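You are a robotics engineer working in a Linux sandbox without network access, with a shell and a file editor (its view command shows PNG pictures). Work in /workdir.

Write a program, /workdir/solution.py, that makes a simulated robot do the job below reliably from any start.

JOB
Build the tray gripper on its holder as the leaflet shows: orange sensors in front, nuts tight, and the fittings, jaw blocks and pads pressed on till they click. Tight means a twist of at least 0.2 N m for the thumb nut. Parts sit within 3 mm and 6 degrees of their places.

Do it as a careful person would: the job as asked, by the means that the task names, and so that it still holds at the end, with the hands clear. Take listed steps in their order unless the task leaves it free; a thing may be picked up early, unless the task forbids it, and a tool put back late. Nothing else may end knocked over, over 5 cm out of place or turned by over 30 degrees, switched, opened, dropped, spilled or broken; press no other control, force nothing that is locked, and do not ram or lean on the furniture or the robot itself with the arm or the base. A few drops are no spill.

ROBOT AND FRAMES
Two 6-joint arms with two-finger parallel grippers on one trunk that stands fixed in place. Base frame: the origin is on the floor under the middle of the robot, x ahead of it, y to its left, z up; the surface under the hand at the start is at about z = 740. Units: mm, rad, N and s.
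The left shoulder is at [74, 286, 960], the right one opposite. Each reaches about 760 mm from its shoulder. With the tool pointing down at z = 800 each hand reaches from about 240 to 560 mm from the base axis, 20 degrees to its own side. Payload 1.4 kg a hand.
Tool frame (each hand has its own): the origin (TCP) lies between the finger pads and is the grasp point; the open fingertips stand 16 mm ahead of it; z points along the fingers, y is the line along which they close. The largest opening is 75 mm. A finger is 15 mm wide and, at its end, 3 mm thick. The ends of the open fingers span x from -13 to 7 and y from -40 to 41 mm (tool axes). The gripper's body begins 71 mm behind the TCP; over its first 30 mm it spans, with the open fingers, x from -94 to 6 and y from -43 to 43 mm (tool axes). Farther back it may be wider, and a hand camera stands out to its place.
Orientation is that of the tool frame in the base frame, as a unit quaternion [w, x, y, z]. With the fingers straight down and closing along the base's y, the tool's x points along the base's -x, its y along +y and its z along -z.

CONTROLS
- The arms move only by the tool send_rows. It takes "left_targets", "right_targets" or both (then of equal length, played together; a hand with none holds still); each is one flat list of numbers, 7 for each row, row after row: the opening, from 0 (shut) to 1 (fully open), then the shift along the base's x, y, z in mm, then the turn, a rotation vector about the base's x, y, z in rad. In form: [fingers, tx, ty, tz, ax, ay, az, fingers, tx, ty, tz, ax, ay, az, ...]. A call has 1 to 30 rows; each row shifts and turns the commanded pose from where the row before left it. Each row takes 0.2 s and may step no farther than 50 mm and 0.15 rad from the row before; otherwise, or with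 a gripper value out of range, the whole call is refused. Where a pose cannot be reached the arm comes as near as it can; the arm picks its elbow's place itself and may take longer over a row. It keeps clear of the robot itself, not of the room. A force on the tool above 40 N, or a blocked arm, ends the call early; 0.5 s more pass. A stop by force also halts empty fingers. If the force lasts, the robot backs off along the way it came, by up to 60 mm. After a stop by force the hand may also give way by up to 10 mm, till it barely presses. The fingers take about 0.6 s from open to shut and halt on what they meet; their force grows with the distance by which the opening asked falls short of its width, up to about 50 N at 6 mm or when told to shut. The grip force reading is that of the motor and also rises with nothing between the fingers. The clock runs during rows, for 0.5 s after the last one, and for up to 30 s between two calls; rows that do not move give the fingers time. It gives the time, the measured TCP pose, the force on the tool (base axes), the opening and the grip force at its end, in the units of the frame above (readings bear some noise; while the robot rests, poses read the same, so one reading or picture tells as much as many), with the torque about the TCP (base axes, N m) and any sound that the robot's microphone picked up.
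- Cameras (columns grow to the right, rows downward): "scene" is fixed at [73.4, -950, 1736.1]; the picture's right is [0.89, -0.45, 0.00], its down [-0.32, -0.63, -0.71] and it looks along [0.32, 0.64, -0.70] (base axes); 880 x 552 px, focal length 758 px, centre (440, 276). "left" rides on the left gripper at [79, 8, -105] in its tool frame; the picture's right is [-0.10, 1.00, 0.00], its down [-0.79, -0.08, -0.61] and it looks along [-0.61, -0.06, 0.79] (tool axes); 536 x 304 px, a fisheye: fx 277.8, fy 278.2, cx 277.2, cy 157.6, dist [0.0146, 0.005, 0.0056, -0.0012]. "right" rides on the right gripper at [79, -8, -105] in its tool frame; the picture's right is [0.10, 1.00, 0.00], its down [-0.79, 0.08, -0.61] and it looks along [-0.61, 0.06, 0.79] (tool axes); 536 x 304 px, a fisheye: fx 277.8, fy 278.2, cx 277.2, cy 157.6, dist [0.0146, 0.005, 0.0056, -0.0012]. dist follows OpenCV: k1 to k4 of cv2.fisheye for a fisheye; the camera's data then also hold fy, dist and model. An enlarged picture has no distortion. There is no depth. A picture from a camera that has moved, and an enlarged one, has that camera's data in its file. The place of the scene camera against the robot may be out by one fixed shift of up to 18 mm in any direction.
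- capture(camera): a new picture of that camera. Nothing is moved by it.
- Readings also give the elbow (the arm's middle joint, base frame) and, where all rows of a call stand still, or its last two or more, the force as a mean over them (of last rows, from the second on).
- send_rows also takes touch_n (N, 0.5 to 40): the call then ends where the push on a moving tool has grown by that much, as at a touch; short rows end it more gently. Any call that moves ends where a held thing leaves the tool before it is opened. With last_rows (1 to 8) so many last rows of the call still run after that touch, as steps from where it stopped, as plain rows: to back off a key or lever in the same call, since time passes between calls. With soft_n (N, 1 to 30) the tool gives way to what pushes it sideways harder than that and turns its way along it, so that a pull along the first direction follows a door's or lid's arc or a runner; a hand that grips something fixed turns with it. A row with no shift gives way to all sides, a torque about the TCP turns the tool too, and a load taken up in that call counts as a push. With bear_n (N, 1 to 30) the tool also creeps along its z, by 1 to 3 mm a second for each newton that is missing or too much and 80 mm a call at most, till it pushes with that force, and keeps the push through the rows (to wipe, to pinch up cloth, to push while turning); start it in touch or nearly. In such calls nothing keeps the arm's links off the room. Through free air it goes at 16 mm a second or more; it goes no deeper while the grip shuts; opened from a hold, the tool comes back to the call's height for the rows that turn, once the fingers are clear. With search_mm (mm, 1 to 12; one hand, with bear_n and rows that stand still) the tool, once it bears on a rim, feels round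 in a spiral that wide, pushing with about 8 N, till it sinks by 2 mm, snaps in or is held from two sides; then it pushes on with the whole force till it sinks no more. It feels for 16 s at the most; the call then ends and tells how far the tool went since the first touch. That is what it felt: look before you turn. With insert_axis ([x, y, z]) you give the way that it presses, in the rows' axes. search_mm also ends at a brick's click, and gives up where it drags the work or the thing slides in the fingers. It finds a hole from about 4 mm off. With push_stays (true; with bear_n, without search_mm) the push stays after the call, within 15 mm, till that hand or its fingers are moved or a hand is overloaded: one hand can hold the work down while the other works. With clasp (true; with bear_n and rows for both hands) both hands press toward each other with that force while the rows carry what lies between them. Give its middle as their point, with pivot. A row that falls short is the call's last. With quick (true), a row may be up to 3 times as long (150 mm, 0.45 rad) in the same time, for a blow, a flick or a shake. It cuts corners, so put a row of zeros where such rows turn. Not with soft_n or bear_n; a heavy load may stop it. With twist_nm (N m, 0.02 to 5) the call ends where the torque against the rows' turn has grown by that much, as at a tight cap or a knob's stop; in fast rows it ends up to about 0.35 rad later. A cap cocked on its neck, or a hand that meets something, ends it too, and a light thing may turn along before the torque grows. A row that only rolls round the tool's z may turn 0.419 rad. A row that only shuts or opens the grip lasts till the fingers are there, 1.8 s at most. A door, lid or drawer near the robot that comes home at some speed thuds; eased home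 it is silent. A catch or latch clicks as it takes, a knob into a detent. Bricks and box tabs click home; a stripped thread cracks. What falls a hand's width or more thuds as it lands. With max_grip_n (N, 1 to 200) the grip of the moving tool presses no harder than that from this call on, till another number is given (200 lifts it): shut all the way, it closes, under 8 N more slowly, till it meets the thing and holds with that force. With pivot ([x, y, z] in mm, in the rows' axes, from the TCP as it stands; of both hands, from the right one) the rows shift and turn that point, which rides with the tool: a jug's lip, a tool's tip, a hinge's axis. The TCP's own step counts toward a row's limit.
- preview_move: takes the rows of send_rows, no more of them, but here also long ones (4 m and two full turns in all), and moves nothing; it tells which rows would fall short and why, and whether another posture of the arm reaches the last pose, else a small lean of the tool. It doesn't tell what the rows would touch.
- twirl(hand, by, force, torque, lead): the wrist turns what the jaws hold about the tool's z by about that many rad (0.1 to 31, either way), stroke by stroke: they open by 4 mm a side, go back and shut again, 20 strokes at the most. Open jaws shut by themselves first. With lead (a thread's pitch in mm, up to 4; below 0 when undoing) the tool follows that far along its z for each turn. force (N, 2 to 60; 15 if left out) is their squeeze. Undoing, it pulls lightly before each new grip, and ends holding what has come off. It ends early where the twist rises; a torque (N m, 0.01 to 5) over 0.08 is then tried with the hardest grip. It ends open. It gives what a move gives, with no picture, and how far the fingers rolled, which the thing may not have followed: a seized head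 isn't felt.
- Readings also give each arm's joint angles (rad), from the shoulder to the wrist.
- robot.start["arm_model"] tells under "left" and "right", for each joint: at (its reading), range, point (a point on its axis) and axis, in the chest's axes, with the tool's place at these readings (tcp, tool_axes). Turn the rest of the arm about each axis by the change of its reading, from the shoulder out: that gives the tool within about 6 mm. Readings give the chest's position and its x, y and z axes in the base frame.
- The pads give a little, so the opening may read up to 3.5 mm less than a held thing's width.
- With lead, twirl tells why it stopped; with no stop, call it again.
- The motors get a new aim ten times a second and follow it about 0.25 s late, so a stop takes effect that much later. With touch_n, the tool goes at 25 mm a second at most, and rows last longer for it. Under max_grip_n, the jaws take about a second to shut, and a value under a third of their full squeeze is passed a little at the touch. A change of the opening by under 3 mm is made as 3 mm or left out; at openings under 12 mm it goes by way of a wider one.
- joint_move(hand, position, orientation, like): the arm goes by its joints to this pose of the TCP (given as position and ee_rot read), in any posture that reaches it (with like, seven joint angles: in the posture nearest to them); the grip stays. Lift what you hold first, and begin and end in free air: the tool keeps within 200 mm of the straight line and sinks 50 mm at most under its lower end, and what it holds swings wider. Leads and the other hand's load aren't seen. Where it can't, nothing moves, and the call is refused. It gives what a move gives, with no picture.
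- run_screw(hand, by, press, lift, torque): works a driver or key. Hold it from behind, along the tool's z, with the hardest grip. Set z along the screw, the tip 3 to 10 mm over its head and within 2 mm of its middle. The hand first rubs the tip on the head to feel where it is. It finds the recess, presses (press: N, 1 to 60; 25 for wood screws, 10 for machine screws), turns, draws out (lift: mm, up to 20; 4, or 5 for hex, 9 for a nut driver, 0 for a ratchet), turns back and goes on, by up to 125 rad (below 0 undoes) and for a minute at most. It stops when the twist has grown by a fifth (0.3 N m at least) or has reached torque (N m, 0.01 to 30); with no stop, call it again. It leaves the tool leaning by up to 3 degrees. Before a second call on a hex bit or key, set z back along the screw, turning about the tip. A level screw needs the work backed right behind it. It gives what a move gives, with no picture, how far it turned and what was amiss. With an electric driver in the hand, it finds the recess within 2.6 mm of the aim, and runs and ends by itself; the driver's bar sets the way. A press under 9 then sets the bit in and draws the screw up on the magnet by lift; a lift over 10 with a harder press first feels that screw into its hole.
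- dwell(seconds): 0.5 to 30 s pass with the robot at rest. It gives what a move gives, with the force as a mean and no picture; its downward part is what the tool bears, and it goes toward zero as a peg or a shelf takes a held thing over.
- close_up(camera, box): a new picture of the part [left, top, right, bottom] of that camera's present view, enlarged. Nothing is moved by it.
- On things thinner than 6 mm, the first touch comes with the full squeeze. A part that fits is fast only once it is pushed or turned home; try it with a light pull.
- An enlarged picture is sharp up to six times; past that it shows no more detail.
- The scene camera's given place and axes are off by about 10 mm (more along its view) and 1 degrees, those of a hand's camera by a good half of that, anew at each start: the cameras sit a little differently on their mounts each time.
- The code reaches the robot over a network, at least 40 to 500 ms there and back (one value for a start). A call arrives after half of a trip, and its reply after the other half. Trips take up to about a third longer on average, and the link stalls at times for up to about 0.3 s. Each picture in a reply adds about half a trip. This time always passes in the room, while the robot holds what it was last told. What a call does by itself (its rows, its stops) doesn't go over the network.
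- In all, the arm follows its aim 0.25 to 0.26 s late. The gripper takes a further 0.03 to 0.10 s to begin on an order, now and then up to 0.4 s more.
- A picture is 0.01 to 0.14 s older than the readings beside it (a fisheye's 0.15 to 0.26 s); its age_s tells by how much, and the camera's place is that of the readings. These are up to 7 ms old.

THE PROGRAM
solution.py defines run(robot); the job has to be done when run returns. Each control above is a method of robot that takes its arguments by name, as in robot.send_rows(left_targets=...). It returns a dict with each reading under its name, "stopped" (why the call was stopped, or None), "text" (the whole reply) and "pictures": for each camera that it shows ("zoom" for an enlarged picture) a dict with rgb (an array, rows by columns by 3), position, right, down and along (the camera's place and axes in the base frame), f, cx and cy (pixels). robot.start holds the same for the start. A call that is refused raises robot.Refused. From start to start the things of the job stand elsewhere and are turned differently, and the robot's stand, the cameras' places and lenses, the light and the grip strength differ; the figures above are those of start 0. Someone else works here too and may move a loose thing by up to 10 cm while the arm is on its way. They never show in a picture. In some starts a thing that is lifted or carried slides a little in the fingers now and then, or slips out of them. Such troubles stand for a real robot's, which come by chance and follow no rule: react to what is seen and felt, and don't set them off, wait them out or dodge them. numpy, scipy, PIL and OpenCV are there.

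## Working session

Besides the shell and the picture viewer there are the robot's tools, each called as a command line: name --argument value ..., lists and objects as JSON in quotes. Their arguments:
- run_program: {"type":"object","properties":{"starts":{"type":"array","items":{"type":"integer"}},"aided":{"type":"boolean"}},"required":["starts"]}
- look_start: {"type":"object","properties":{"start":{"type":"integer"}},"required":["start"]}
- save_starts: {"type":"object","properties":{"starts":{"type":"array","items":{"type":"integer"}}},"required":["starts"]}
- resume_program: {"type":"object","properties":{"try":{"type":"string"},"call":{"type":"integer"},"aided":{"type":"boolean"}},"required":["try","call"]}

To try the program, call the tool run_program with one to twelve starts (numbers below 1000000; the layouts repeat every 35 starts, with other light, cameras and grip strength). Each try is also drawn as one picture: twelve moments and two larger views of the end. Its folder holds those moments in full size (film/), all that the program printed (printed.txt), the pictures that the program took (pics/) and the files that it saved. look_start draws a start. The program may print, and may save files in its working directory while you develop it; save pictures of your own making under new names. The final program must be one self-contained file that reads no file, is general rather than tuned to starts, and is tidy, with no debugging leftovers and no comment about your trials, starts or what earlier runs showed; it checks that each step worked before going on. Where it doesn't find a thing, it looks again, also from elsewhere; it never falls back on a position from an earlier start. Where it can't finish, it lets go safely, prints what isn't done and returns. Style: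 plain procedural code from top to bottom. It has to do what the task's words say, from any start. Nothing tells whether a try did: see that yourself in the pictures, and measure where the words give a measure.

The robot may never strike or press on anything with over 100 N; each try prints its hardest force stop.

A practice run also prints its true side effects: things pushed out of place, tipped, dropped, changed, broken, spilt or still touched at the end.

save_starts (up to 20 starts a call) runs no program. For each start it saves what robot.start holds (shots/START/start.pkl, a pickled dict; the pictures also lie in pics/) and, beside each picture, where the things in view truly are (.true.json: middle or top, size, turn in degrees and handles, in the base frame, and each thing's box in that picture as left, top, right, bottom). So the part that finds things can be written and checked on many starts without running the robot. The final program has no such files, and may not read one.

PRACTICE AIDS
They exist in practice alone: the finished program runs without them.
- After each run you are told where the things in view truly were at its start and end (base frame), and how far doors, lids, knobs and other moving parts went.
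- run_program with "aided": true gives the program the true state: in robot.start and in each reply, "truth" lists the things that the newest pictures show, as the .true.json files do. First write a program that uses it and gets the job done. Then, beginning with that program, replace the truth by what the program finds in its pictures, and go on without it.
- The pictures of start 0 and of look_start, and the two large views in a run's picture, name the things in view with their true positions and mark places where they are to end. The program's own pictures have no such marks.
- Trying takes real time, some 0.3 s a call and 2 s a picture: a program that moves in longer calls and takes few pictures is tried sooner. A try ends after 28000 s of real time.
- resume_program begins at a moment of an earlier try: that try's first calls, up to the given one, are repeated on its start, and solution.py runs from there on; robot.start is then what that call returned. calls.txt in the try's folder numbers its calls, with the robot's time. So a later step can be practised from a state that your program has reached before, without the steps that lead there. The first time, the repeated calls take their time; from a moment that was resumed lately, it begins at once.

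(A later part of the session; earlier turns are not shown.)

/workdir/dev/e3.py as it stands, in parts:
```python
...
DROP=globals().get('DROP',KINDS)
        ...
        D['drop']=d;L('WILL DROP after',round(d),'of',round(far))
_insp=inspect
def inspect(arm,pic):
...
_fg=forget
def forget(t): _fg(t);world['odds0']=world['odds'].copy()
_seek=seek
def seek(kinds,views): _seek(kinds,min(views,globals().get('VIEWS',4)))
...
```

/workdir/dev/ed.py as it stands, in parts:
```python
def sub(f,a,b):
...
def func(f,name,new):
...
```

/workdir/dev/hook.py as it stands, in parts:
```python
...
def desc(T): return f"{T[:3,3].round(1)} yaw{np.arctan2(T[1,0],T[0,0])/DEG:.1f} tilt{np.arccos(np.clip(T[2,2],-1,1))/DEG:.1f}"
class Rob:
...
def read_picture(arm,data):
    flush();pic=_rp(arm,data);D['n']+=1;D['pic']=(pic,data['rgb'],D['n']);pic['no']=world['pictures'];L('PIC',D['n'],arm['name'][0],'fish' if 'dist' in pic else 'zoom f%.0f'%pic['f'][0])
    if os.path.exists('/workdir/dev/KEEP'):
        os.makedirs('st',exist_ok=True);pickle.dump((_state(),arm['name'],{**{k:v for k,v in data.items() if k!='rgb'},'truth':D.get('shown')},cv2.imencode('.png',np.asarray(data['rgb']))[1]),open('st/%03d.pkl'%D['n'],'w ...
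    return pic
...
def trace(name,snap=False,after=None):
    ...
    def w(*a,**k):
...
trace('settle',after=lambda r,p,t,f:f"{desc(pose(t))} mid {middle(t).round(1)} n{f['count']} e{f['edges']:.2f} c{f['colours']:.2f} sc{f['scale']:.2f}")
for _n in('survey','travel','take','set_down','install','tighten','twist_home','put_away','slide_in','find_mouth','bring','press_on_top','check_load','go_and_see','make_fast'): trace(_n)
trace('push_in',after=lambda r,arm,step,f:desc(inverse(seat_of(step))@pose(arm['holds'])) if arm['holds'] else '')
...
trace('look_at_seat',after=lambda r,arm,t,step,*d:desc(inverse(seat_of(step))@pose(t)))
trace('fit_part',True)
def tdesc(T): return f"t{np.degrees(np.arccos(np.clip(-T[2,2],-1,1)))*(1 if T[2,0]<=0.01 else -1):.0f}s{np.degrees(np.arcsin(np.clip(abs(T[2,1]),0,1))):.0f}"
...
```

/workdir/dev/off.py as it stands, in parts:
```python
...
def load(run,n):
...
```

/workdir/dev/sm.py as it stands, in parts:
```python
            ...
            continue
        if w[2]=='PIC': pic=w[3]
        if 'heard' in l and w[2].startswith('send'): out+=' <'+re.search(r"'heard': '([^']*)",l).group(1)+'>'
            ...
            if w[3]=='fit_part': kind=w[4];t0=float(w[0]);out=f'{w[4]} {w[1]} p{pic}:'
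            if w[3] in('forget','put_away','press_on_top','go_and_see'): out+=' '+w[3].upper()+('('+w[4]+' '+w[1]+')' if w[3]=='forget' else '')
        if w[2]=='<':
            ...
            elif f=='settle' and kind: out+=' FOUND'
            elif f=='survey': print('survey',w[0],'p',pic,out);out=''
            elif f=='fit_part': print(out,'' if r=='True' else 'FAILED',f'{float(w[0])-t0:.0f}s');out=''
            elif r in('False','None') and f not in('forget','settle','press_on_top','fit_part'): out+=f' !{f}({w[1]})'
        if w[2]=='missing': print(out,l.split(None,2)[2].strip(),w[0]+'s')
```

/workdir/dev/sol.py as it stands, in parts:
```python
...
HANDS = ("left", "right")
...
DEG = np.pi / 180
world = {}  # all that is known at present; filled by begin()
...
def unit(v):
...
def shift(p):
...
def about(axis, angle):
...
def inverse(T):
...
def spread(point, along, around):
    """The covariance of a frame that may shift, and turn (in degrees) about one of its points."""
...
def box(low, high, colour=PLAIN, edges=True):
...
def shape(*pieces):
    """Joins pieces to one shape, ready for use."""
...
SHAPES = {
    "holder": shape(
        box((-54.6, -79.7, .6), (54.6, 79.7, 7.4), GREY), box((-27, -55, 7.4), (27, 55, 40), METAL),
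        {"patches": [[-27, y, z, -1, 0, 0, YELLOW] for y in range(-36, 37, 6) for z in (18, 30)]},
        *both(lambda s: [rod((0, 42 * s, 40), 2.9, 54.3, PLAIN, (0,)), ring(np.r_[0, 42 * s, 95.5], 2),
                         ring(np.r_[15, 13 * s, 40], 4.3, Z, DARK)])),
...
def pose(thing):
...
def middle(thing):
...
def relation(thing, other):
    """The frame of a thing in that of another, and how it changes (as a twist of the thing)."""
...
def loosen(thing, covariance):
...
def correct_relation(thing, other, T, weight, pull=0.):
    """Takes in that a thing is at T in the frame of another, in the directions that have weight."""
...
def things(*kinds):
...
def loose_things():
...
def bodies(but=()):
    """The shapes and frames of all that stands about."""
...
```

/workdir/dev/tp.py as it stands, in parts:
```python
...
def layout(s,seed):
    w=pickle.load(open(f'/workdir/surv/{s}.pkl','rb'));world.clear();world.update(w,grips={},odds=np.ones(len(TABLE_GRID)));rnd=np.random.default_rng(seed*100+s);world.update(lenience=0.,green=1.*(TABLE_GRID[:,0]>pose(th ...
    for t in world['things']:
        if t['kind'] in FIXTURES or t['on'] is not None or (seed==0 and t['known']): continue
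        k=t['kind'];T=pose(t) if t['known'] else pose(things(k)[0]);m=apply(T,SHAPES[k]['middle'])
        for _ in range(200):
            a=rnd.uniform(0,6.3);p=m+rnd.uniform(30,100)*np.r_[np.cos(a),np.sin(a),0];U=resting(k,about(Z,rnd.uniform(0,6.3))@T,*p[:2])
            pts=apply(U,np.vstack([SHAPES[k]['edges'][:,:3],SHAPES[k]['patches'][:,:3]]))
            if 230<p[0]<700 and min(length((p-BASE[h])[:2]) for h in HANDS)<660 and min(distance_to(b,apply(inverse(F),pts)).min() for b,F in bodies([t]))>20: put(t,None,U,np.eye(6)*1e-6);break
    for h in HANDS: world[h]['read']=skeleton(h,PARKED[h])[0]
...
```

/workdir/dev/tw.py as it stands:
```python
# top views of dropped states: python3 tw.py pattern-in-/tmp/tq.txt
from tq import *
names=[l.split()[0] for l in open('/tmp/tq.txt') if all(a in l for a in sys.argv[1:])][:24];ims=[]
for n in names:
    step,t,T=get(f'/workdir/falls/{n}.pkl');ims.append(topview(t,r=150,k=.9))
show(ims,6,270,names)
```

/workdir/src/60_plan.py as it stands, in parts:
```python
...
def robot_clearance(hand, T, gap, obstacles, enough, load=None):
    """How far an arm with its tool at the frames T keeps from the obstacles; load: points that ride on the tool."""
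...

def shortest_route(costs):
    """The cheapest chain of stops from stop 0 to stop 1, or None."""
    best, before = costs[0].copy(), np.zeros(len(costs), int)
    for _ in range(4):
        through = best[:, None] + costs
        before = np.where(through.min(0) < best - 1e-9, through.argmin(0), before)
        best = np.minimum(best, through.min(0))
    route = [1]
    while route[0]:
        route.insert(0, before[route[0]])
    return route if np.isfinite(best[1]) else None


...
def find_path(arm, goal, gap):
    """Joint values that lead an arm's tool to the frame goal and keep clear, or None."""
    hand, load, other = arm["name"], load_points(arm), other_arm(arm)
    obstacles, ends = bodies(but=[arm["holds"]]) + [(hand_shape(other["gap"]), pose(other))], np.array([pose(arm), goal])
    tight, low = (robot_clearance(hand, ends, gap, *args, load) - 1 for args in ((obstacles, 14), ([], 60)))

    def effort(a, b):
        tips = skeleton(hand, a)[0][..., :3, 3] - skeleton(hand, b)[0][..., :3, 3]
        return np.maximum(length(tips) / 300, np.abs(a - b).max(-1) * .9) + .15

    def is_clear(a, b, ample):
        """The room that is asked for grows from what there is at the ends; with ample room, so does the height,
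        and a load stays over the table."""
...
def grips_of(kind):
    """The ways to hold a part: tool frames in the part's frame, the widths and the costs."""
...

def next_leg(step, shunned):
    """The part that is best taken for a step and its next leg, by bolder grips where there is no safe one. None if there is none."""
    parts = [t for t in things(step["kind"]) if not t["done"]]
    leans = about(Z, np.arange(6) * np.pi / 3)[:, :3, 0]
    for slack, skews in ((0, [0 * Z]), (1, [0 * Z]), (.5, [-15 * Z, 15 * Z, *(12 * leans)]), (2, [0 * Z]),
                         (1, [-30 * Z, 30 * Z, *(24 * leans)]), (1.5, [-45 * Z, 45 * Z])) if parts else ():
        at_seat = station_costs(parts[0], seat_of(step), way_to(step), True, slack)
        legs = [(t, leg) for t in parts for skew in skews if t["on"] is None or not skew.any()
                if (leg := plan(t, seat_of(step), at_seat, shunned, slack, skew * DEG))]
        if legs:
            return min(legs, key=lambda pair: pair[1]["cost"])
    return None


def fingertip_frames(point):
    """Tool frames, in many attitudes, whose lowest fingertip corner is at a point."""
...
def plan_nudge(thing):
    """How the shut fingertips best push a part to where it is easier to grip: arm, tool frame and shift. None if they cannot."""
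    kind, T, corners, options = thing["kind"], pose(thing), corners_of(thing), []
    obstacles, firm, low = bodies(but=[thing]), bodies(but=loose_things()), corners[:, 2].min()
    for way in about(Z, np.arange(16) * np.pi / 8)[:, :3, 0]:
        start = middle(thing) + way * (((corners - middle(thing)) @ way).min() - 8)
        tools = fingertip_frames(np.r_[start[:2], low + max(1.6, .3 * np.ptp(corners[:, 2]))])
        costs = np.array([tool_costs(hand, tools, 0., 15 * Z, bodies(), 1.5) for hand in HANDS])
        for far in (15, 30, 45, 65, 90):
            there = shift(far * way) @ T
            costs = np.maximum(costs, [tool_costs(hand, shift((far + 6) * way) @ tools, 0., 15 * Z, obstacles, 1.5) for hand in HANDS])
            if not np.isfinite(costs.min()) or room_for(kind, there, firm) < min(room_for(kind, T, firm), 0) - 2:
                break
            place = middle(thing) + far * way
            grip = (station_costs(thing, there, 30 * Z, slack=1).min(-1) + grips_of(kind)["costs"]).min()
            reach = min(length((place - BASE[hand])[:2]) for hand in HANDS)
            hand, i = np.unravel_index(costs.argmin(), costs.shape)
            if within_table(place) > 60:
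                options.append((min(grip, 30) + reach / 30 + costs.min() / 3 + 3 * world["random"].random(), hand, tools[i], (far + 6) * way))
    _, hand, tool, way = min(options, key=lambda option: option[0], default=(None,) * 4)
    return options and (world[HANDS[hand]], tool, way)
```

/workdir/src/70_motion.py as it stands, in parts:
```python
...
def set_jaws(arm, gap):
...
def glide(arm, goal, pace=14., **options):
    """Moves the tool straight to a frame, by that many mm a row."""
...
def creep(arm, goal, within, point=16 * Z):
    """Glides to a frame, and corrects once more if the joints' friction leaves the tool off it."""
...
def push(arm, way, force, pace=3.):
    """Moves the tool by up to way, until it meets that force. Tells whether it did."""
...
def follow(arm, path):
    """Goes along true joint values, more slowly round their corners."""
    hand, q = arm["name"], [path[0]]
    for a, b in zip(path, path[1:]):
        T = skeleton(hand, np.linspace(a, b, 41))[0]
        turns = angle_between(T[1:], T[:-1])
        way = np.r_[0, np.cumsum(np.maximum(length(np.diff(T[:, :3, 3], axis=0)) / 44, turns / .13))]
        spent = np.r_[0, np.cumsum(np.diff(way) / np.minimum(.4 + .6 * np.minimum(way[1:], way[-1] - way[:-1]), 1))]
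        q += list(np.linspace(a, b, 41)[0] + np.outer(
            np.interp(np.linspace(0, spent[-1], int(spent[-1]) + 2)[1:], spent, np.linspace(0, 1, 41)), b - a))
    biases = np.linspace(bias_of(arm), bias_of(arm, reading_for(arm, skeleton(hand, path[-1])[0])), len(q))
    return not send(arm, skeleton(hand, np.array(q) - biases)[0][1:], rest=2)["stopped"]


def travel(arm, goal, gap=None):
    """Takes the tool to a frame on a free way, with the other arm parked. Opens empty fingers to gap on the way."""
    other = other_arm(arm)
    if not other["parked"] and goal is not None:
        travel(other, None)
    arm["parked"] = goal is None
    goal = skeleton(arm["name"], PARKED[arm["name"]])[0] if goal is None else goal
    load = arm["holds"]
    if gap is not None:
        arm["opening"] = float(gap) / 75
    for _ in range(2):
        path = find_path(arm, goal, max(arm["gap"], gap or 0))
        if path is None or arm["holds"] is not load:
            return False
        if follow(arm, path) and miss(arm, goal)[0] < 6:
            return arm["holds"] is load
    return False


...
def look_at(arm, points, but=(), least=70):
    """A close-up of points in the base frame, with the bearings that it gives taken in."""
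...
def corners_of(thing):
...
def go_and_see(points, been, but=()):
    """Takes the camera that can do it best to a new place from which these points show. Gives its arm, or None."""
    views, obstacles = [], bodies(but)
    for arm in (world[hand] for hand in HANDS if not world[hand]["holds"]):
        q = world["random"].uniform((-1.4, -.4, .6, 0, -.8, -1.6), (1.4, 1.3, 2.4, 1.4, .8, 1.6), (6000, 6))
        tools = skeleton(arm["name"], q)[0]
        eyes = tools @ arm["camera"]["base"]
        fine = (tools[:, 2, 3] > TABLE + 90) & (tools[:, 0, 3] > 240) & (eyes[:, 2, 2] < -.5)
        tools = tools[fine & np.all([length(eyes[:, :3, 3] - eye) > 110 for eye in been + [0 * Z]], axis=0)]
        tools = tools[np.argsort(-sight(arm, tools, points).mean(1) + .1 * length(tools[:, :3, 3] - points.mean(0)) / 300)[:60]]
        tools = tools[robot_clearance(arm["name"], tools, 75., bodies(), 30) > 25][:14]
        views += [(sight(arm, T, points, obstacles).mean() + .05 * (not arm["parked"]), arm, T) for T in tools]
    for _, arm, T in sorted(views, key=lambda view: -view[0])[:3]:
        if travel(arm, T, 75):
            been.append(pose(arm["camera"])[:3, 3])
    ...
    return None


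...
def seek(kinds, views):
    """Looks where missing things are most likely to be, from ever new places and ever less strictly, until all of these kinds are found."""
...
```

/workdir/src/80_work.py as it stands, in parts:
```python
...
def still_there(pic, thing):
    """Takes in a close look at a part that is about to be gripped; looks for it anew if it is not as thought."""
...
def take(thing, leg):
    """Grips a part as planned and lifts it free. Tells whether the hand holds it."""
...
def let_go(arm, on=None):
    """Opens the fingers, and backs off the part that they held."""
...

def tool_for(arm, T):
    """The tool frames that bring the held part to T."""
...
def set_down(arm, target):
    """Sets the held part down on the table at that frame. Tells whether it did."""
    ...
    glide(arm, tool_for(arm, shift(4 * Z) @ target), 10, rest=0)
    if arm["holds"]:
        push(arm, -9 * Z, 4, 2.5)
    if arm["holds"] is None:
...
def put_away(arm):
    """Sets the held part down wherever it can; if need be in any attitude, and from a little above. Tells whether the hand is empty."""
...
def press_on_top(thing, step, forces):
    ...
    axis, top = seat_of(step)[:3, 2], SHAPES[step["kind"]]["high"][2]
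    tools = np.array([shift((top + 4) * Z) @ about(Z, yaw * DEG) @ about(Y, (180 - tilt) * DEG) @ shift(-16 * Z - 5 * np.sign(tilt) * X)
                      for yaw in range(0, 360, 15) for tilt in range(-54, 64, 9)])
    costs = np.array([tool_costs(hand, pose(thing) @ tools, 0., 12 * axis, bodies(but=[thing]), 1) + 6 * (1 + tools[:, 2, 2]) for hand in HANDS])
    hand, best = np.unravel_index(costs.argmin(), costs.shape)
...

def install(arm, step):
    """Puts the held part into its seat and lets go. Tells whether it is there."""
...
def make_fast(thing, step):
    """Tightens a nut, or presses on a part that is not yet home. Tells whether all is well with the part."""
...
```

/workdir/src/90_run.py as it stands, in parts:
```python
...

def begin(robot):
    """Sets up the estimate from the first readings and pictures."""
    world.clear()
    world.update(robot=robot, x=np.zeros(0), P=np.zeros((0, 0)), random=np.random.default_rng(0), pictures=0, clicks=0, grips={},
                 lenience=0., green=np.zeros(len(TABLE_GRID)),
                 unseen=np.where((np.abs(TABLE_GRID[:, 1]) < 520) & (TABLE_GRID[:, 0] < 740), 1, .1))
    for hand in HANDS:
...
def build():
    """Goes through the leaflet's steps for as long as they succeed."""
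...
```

```bash
cd /workdir; cat > /tmp/p.py <<'EOF'
import sys;sys.path.insert(0,'/workdir/dev')
from ed import *
f='60_plan.py'
sub(f,'''def shortest_route(costs):''','''def hazards():
    """Shapes and frames for the columns in which missing parts most likely are."""
    return [(shape(box((-r - 25, -r - 25, -300), (r + 25, r + 25, .3 * r), edges=False)), shift(t["last"]))
            for t in world["things"] if not t["known"] and t["last"] is not None for r in [SHAPES[t["kind"]]["radius"]]]


def shortest_route(costs):''')
sub(f,'''    tight, low = (robot''','''    obstacles += [hazard for hazard in hazards() if robot_clearance(hand, ends, gap, [hazard], 14).min() > 2]
    tight, low = (robot''')
sub(f,'''    _, hand, tool, way = min(options, key=lambda option: option[0], default=(None,) * 4)
    return options and (world[HANDS[hand]], tool, way)''','''    return min(options, key=lambda option: option[0])[1:] if options else None''')
sub(f,'''3 * world["random"].random(), hand, tools[i], (far + 6) * way))''','''3 * world["random"].random(),
                                world[HANDS[hand]], tools[i], (far + 6) * way))''')
f='70_motion.py'
sub(f,'''robot_clearance(arm["name"], tools, 75., bodies(), 30)''','''robot_clearance(arm["name"], tools, 75., bodies() + hazards(), 30)''')
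sub(f,'''    if gap is not None:
        arm["opening"] = float(gap) / 75
''','''    if gap is not None and gap < arm["gap"] - 20:
        set_jaws(arm, gap)
    elif gap is not None:
        arm["opening"] = float(gap) / 75
''')
sub(f,'''    """Goes along true joint values, more slowly round their corners."""
    hand, q = arm["name"], [path[0]]''','''    """Goes along true joint values, more slowly round their corners and with a load."""
    hand, q, pace = arm["name"], [path[0]], 22 if arm["holds"] else 44''')
sub(f,"axis=0)) / 44, turns","axis=0)) / pace, turns")
f='80_work.py'
sub(f,'''def tool_for(arm, T):''','''def nudge(thing):
    """Pushes a part that cannot be gripped to a better place, where it then has to be found. Tells whether there is a way to try."""
    choice, before = plan_nudge(thing), middle(thing)
    if choice is None:
        return False
    arm, tool, way = choice
    if travel(arm, shift(15 * Z) @ tool, 0) and still_there(look_at(arm, corners_of(thing), [thing]), thing):
        creep(arm, shift(middle(thing) - before) @ tool, 1.)
        push(arm, way, 12, 5)
        glide(arm, shift(15 * Z - 4 * unit(way)) @ pose(arm))
        forget(thing)
        thing["last"] += .7 * way
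    return True


def tool_for(arm, T):''')
sub(f,'''    tools = np.array([shift((top + 4) * Z) @ about(Z, yaw * DEG) @ about(Y, (180 - tilt) * DEG) @ shift(-16 * Z - 5 * np.sign(tilt) * X)
                      for yaw in range(0, 360, 15) for tilt in range(-54, 64, 9)])
''','''    tools = fingertip_frames((top + 4) * Z)
''')
sub(f,'''def install(arm, step):''','''def straighten(arm, step):
    """Sets a plate upright in its slot, by the pad that the hand has pressed onto it."""
    pad, plate, upright = arm["holds"], step["on"], pose(things("holder")[0]) @ step["place"]
    foot, tall = pose(plate)[:3, 3], step["seat"][2, 3]
    tilt = about(upright[:3, 0], (inverse(upright) @ pose(pad))[1, 3] / tall)
    creep(arm, shift(foot) @ tilt @ shift(-foot) @ pose(arm), .6)
    loosen(plate, spread(np.zeros(3), 0, (3, 0, 0)))
    if arm["holds"]:
        aside = relation(pad, plate)[0][:3, 3] * Y
        correct_relation(pad, plate, shift(-aside) @ relation(pad, plate)[0], np.diag([0, 10., 0, 0, 0, 0]))


def install(arm, step):''')
sub(f,'''            if arm["holds"]:
                let_go(arm, step["on"])''','''            if arm["holds"] and step["kind"] == "pad":
                straighten(arm, step)
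            if arm["holds"]:
                let_go(arm, step["on"])''')
f='90_run.py'
func(f,'fit_part','''
def take_a_leg(step, thing, leg):
    """Takes a part to its seat, or a leg of its way there. Tells whether that went as planned."""
    if not take(thing, leg):
        return False
    if not leg["final"]:
        return set_down(leg["arm"], leg["target"])
    if install(leg["arm"], step) and make_fast(thing, step):
        step["part"], thing["done"] = thing, True
    return thing["done"]


def fit_part(step):
    """Brings a part to its seat, and tries again in other ways after a mishap. Tells whether it sits there."""
    kind, grips = step["kind"], grips_of(step["kind"])
    shunned, mishaps, world["lenience"] = np.zeros((2, len(grips["frames"]))), 0, 0.
    for _ in range(24):
        seek([kind], 12)
        choice = next_leg(step, shunned)
        loose = [t for t in loose_things() if t["kind"] == kind]
        if choice is None and not loose:
            return False
        if choice is None or mishaps >= 3 and choice[0]["on"] is None:
            mishaps = 0
            if not nudge(choice[0] if choice else loose[0]):
                forget(choice[0] if choice else loose[0])
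            continue
        thing, leg = choice
        worked = take_a_leg(step, thing, leg)
        if step["part"] or leg["arm"]["holds"] and not put_away(leg["arm"]):
            break
        if not worked:
            mishaps += leg["slack"] > 0
            world["lenience"] = min(world["lenience"] + .015, .1)
            shunned[HANDS.index(leg["arm"]["name"])] += 1.5 * (grips["frames"][:, :3, 2] @ leg["grip"][:3, 2] > .97)
    return step["part"] is not None
''')
sub(f,'''    begin(robot)
    build()
''','''    begin(robot)
    try:
        build()
    except robot.Refused as refusal:
        print("The robot refused a move:", refusal)
''')
# dev
h='/workdir/dev/hook.py'
sub(h,"'go_and_see','make_fast'): trace(_n)","'go_and_see','make_fast','nudge','straighten','inspect_for'): trace(_n)\ntrace('find_fallen',after=lambda r,p,t,s:f\"{desc(pose(t))} mid {middle(t).round(1)} on {t['on'] and t['on']['kind']}\" if r else '')")
e='/workdir/dev/e3.py'
s=open(e).read()
a=s.index("_insp=inspect");b=s.index("_seek=seek")
s=s[:a]+s[b:]
s=s.replace(";world['odds0']=world['odds'].copy()","")
open(e,'w').write(s)
m='/workdir/dev/sm.py'
sub(m,"'press_on_top','go_and_see')","'press_on_top','go_and_see','nudge')")
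sub(m,"            elif f=='survey'","            elif f=='find_fallen': out+=' FALLEN' if r=='True' else ' -'\n            elif f=='survey'")
sub(m,"'press_on_top','fit_part')","'press_on_top','fit_part','inspect_for','straighten')")
sub(m,"        if w[2]=='PIC'","        if 'DROPPED' in l: out+=' ***DROP';continue\n        if w[2]=='PIC'")
EOF
python3 /tmp/p.py; python3 build.py; cat dev/e3.py | sed -n 20,50p; cat build.py
```

```text
2414 lines
        far=length(leg['target'][:3,3]-pose(thing)[:3,3])+30
        while (d:=RND.exponential(170)+10)>far: pass
        D['drop']=d;L('WILL DROP after',round(d),'of',round(far))
_seek=seek
def seek(kinds,views): _seek(kinds,min(views,globals().get('VIEWS',4)))
_tk=take
def take(*a):
    D['tries']+=1
    if D['tries']>globals().get('TRIES',7): raise StopIteration
    return _tk(*a)
def tighten(thing,step): return True
_fp=fit_part
def fit_part(step):
    k=step['kind'];D.update(arm=k in DROP,drop=None,kind=k,extra=0,tries=0)
    try: ok=_fp(step)
    except StopIteration: ok=False
    D['kind']=None
    for h in HANDS:
        if world[h]['holds']: put_away(world[h])
    if not ok:
        bad=[t for t in world['things'] if t['kind']==k and not t['done']];bad=min(bad,key=lambda t:(t['known'],-t.get('seen',0)))
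        bad['done']=True
        if not bad['known']: world['things']=[t for t in world['things'] if t is not bad]
    print(k,'ok' if ok else 'FAILED');return ok
def main():
    survey()
    for step in world['steps']:
        below=[s for s in world['steps'] if s['kind']==step['under']]
        under=min(below,key=lambda s:length(s['place'][:3,3]-step['place'][:3,3]),default=None)
        if step['kind'] in globals().get('SKIP',()) or under and under['part'] is None: continue
        step['on']=under['part'] if under else things('holder')[0];step['seat']=inverse(under['place'])@step['place'] if under else step['place']
import glob,sys
s=''.join(open(f).read() for f in sorted(glob.glob('/workdir/src/*.py')))
open('/workdir/dev/sol.py','w').write(s)
if 'final' in sys.argv: open('/workdir/solution.py','w').write(s.rstrip()+'\n')
for a in sys.argv[1:]:
    if a.endswith('.py'): s+='\n'+open(a).read()
if any(a.endswith('.py') for a in sys.argv[1:]): open('/workdir/solution.py','w').write(s)
print(len(s.splitlines()),'lines')
```

```bash
cd /workdir; cat > /tmp/p.py <<'EOF'
import sys;sys.path.insert(0,'/workdir/dev')
from ed import *
f='60_plan.py'
sub(f,'''def next_leg(step, shunned):''','''def candidates(kind):
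    """The parts that may be taken for a step; one that has strayed comes first."""
    parts = [t for t in things(kind) if not t["done"]]
    return [t for t in parts if t["last"] is not None][:1] or parts


def next_leg(step, shunned):''')
sub(f,'''    parts = [t for t in things(step["kind"]) if not t["done"]]
    leans = about(Z, np.arange(6) * np.pi / 3)[:, :3, 0]
''','''    parts, leans = candidates(step["kind"]), about(Z, np.arange(6) * np.pi / 3)[:, :3, 0]
''')
f='90_run.py'
sub(f,'''        seek([kind], 12)
''','''        seek([kind], 20)
''')
sub(f,'''[t for t in loose_things() if t["kind"] == kind]''','''[t for t in candidates(kind) if t["on"] is None]''')
EOF
python3 /tmp/p.py; python3 build.py dev/hook.py dev/e3.py; cd dev; OMP_NUM_THREADS=1 timeout 500 python3 tp.py "[3,4,5]" 0 path 2>&1 | tail -5 | cut -c1-400; ls KEEP; df -h /workdir | tail -1
```

```text
2586 lines
                   ~~~~~~~~~~^^^^^^^^^^^^^^
  File "/workdir/dev/sol.py", line 1606, in candidates
    return [t for t in parts if t["last"] is not None][:1] or parts
                                ~^^^^^^^^
KeyError: 'last'
KEEP
/dev/vda        252G  4.6G   77G   6% /
```

```bash
cd /workdir/dev; sed -i "s/^    for t in world\['things'\]:\$/    for t in world['things']:\n        t.setdefault('last',None);t.setdefault('misses',0)/" tp.py; OMP_NUM_THREADS=1 timeout 500 python3 tp.py "[3,4,5]" 0 path 2>&1 | tail -5 | cut -c1-400
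```

```text
3 0 [429.  45.] 17s legs 23: jaw l[19 w32 t-30s10>t54s0 sl0.5 sk-12 3s] l[4 w24 t-54s0>t36s0]
4 0 [423. -70.] 16s legs 22: pad r[3 w16 t18s0>t18s0 sl2 sk-0 0s]
5 0 [535.  92.] 15s legs 22: 
```

run_program --starts '[10,12,14,19]' --aided true

```text
start 10: the program ran to its end; ended at 2510 s after 1391 calls; force stops 1, the hardest at 43 N; side effects: none; picture: runs/022_start10/film.png
truly, at the start (base frame, mm): adapter plate middle [359.0, 277.0, 745.0], turned -89.0 degrees; gripper head middle [267.0, 205.0, 760.0], turned -85.0 degrees; dowel pin middle [406.0, -257.0, 755.0], turned -18.0 degrees; finger plate middle [490.0, -193.0, 799.0], turned -90.0 degrees; lock pin middle [435.0, -324.0, 764.0], turned 90.0 degrees; tray sensor middle [301.0, -304.0, 768.0], turned -90.0 degrees; rubber buffer middle [253.0, -210.0, 757.0], turned 84.0 degrees; dowel pin middle [283.0, -15.0, 755.0], turned -13.0 degrees; finger plate middle [490.0, -237.0, 799.0], turned -90.0 degrees; lock pin middle [435.0, -376.0, 764.0], turned 90.0 degrees; tray sensor middle [349.0, -304.0, 768.0], turned -90.0 degrees; rubber buffer middle [590.0, -426.0, 756.0], turned 145.0 degrees; thumb nut middle [341.0, 92.0, 747.0], turned -68.0 degrees; air fitting middle [301.0, -256.0, 763.0], turned -90.0 degrees; jaw block middle [492.0, 203.0, 752.0], turned -50.0 degrees; finger pad middle [664.0, -205.0, 749.0], turned -76.0 degrees
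truly, at the end (base frame, mm): adapter plate middle [430.0, 1.0, 785.0], turned -90.0 degrees; gripper head middle [430.0, 0.0, 810.0], turned -90.0 degrees; finger plate middle [429.0, 74.0, 889.0], turned 92.0 degrees; lock pin middle [429.0, 83.0, 844.0], turned -9.0 degrees; tray sensor middle [383.0, 74.0, 865.0], turned 43.0 degrees; rubber buffer middle [476.0, 76.0, 858.0], turned -132.0 degrees; finger plate middle [430.0, -77.0, 889.0], turned -89.0 degrees; lock pin middle [430.0, -83.0, 844.0], turned 172.0 degrees; tray sensor middle [383.0, -76.0, 865.0], turned -12.0 degrees; rubber buffer middle [477.0, -75.0, 858.0], turned -171.0 degrees; thumb nut middle [430.0, 42.0, 835.0], turned -65.0 degrees; air fitting middle [423.0, 14.0, 827.0], turned 32.0 degrees; jaw block middle [430.0, -75.0, 838.0], turned -89.0 degrees; finger pad middle [429.0, 73.0, 943.0], turned 91.0 degrees; thumb nut middle [430.0, -42.0, 835.0], turned 120.0 degrees; air fitting middle [424.0, -14.0, 827.0], turned 15.0 degrees
dowel ok
dowel ok
adapter ok
head ok
nut ok
nut ok
fitting ok
fitting ok
jaw ok
jaw ok
buffer ok
buffer ok
sensor ok
sensor ok
plate ok
plate ok
pin ok
pin ok
pad FAILED
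pad ok
Not in place: pad
missing []
real 4116 s, clock 2510, calls 1391, pics 427

start 12: the program ran to its end; ended at 2325 s after 1141 calls; force stops 1, the hardest at 45 N; side effects: none; picture: runs/022_start12/film.png
truly, at the start (base frame, mm): adapter plate middle [402.0, 235.0, 745.0], turned 87.0 degrees; gripper head middle [291.0, 289.0, 760.0], turned -68.0 degrees; dowel pin middle [509.0, -94.0, 755.0], turned -59.0 degrees; finger plate middle [490.0, -193.0, 799.0], turned -90.0 degrees; lock pin middle [435.0, -324.0, 764.0], turned 90.0 degrees; tray sensor middle [301.0, -304.0, 768.0], turned -90.0 degrees; rubber buffer middle [272.0, -420.0, 757.0], turned -159.0 degrees; dowel pin middle [559.0, -23.0, 755.0], turned 143.0 degrees; finger plate middle [490.0, -236.0, 799.0], turned -90.0 degrees; lock pin middle [435.0, -376.0, 764.0], turned 90.0 degrees; tray sensor middle [349.0, -304.0, 768.0], turned -90.0 degrees; rubber buffer middle [591.0, -143.0, 756.0], turned 108.0 degrees; thumb nut middle [276.0, 54.0, 747.0], turned 56.0 degrees; air fitting middle [301.0, -256.0, 763.0], turned -90.0 degrees; jaw block middle [510.0, 85.0, 752.0], turned 36.0 degrees; finger pad middle [611.0, -263.0, 749.0], turned -77.0 degrees
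truly, at the end (base frame, mm): adapter plate middle [430.0, 1.0, 785.0], turned -90.0 degrees; gripper head middle [430.0, 0.0, 810.0], turned -90.0 degrees; dowel pin middle [326.0, -74.0, 744.0], turned 30.0 degrees; finger plate middle [430.0, -74.0, 889.0], turned -89.0 degrees; lock pin middle [430.0, 83.0, 844.0], turned 171.0 degrees; tray sensor middle [383.0, 75.0, 865.0], turned -60.0 degrees; rubber buffer middle [477.0, 74.0, 858.0], turned -163.0 degrees; dowel pin middle [382.0, 390.0, 744.0], turned 30.0 degrees; finger plate middle [430.0, 75.0, 889.0], turned 90.0 degrees; lock pin middle [430.0, -83.0, 844.0], turned 171.0 degrees; tray sensor middle [383.0, -76.0, 865.0], turned -126.0 degrees; rubber buffer middle [477.0, -75.0, 858.0], turned 51.0 degrees; thumb nut middle [430.0, 42.0, 835.0], turned 30.0 degrees; air fitting middle [424.0, 14.0, 827.0], turned -90.0 degrees; jaw block middle [430.0, 75.0, 838.0], turned 90.0 degrees; finger pad middle [430.0, 76.0, 943.0], turned -90.0 degrees
dowel ok
dowel FAILED
adapter ok
head ok
nut ok
nut ok
fitting ok
fitting ok
jaw ok
jaw ok
buffer ok
buffer ok
sensor ok
sensor ok
plate ok
plate ok
pin ok
pin ok
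pad ok
pad ok
Not in place: dowel
missing []
real 3620 s, clock 2325, calls 1141, pics 370

start 14: the program ran to its end; ended at 3266 s after 1725 calls; force stops 0; side effects: none; picture: runs/022_start14/film.png
truly, at the start (base frame, mm): adapter plate middle [491.0, 234.0, 745.0], turned -97.0 degrees; gripper head middle [403.0, 149.0, 760.0], turned -91.0 degrees; dowel pin middle [486.0, -502.0, 755.0], turned 161.0 degrees; finger plate middle [590.0, -243.0, 799.0], turned -90.0 degrees; lock pin middle [535.0, -374.0, 764.0], turned 90.0 degrees; tray sensor middle [401.0, -354.0, 768.0], turned -90.0 degrees; rubber buffer middle [524.0, -161.0, 757.0], turned 115.0 degrees; dowel pin middle [698.0, -488.0, 755.0], turned -164.0 degrees; finger plate middle [590.0, -287.0, 799.0], turned -90.0 degrees; lock pin middle [535.0, -426.0, 764.0], turned 90.0 degrees; tray sensor middle [449.0, -354.0, 768.0], turned -90.0 degrees; rubber buffer middle [352.0, -369.0, 756.0], turned 8.0 degrees; thumb nut middle [467.0, 88.0, 747.0], turned -177.0 degrees; air fitting middle [401.0, -306.0, 763.0], turned -90.0 degrees; jaw block middle [625.0, 99.0, 752.0], turned -10.0 degrees; finger pad middle [612.0, -332.0, 749.0], turned -63.0 degrees
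truly, at the end (base frame, mm): adapter plate middle [530.0, -49.0, 785.0], turned -90.0 degrees; gripper head middle [530.0, -49.0, 810.0], turned -91.0 degrees; finger plate middle [532.0, 27.0, 889.0], turned -92.0 degrees; lock pin middle [531.0, 35.0, 844.0], turned 178.0 degrees; tray sensor middle [482.0, -124.0, 865.0], turned -90.0 degrees; rubber buffer middle [575.0, -124.0, 858.0], turned 133.0 degrees; dowel pin middle [700.0, -475.0, 744.0], turned 175.0 degrees; finger plate middle [529.0, -124.0, 889.0], turned 90.0 degrees; lock pin middle [529.0, -133.0, 844.0], turned -177.0 degrees; tray sensor middle [485.0, 27.0, 865.0], turned -57.0 degrees; rubber buffer middle [578.0, 24.0, 858.0], turned 103.0 degrees; thumb nut middle [530.0, -92.0, 835.0], turned -169.0 degrees; air fitting middle [524.0, -35.0, 827.0], turned -103.0 degrees; jaw block middle [531.0, 26.0, 838.0], turned 88.0 degrees; finger pad middle [529.0, -124.0, 943.0], turned -89.0 degrees; thumb nut middle [32.0, 185.0, 56.0], turned 19.0 degrees
dowel ok
dowel FAILED
adapter ok
head ok
nut ok
nut FAILED
fitting ok
fitting ok
jaw ok
jaw ok
buffer ok
buffer ok
sensor ok
sensor ok
plate ok
plate ok
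pin ok
pin ok
pad ok
pad FAILED
Not in place: dowel, nut, pad
missing []
real 6482 s, clock 3266, calls 1725, pics 447

start 19: the program ran to its end; ended at 798 s after 418 calls; force stops 2, the hardest at 41 N; side effects: none; picture: runs/022_start19/film.png
truly, at the start (base frame, mm): adapter plate middle [684.0, 168.0, 745.0], turned -136.0 degrees; gripper head middle [418.0, 418.0, 760.0], turned 142.0 degrees; dowel pin middle [524.0, 262.0, 755.0], turned 159.0 degrees; finger plate middle [590.0, -43.0, 799.0], turned -90.0 degrees; lock pin middle [535.0, -174.0, 764.0], turned 90.0 degrees; tray sensor middle [401.0, -154.0, 768.0], turned -90.0 degrees; rubber buffer middle [503.0, -198.0, 760.0], turned -71.0 degrees; dowel pin middle [550.0, -280.0, 755.0], turned 81.0 degrees; finger plate middle [590.0, -87.0, 799.0], turned -90.0 degrees; lock pin middle [535.0, -226.0, 764.0], turned 90.0 degrees; tray sensor middle [449.0, -154.0, 768.0], turned -90.0 degrees; rubber buffer middle [351.0, -92.0, 756.0], turned 164.0 degrees; thumb nut middle [449.0, 175.0, 747.0], turned -79.0 degrees; air fitting middle [401.0, -106.0, 763.0], turned -90.0 degrees; jaw block middle [692.0, 332.0, 756.0], turned -79.0 degrees; finger pad middle [639.0, -130.0, 749.0], turned 117.0 degrees
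truly, at the end (base frame, mm): adapter plate middle [705.0, 64.0, 745.0], turned -160.0 degrees; gripper head middle [418.0, 418.0, 760.0], turned 142.0 degrees; dowel pin middle [545.0, 137.0, 783.0], turned 12.0 degrees; finger plate middle [590.0, -43.0, 799.0], turned -90.0 degrees; lock pin middle [535.0, -174.0, 764.0], turned 90.0 degrees; tray sensor middle [401.0, -154.0, 768.0], turned -90.0 degrees; rubber buffer middle [503.0, -198.0, 760.0], turned -71.0 degrees; dowel pin middle [545.0, 163.0, 783.0], turned 149.0 degrees; finger plate middle [590.0, -87.0, 799.0], turned -90.0 degrees; lock pin middle [535.0, -226.0, 764.0], turned 90.0 degrees; tray sensor middle [449.0, -154.0, 768.0], turned -90.0 degrees; rubber buffer middle [351.0, -92.0, 756.0], turned 164.0 degrees; thumb nut middle [449.0, 175.0, 747.0], turned -79.0 degrees; air fitting middle [401.0, -106.0, 763.0], turned -90.0 degrees; jaw block middle [692.0, 332.0, 756.0], turned -79.0 degrees; finger pad middle [639.0, -130.0, 749.0], turned 117.0 degrees
dowel ok
dowel ok
adapter FAILED
Not in place: adapter, head, nut, nut, fitting, fitting, jaw, jaw, buffer, buffer, sensor, sensor, plate, plate, pin, pin, pad, pad
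missing []
real 1206 s, clock 798, calls 418, pics 163
```

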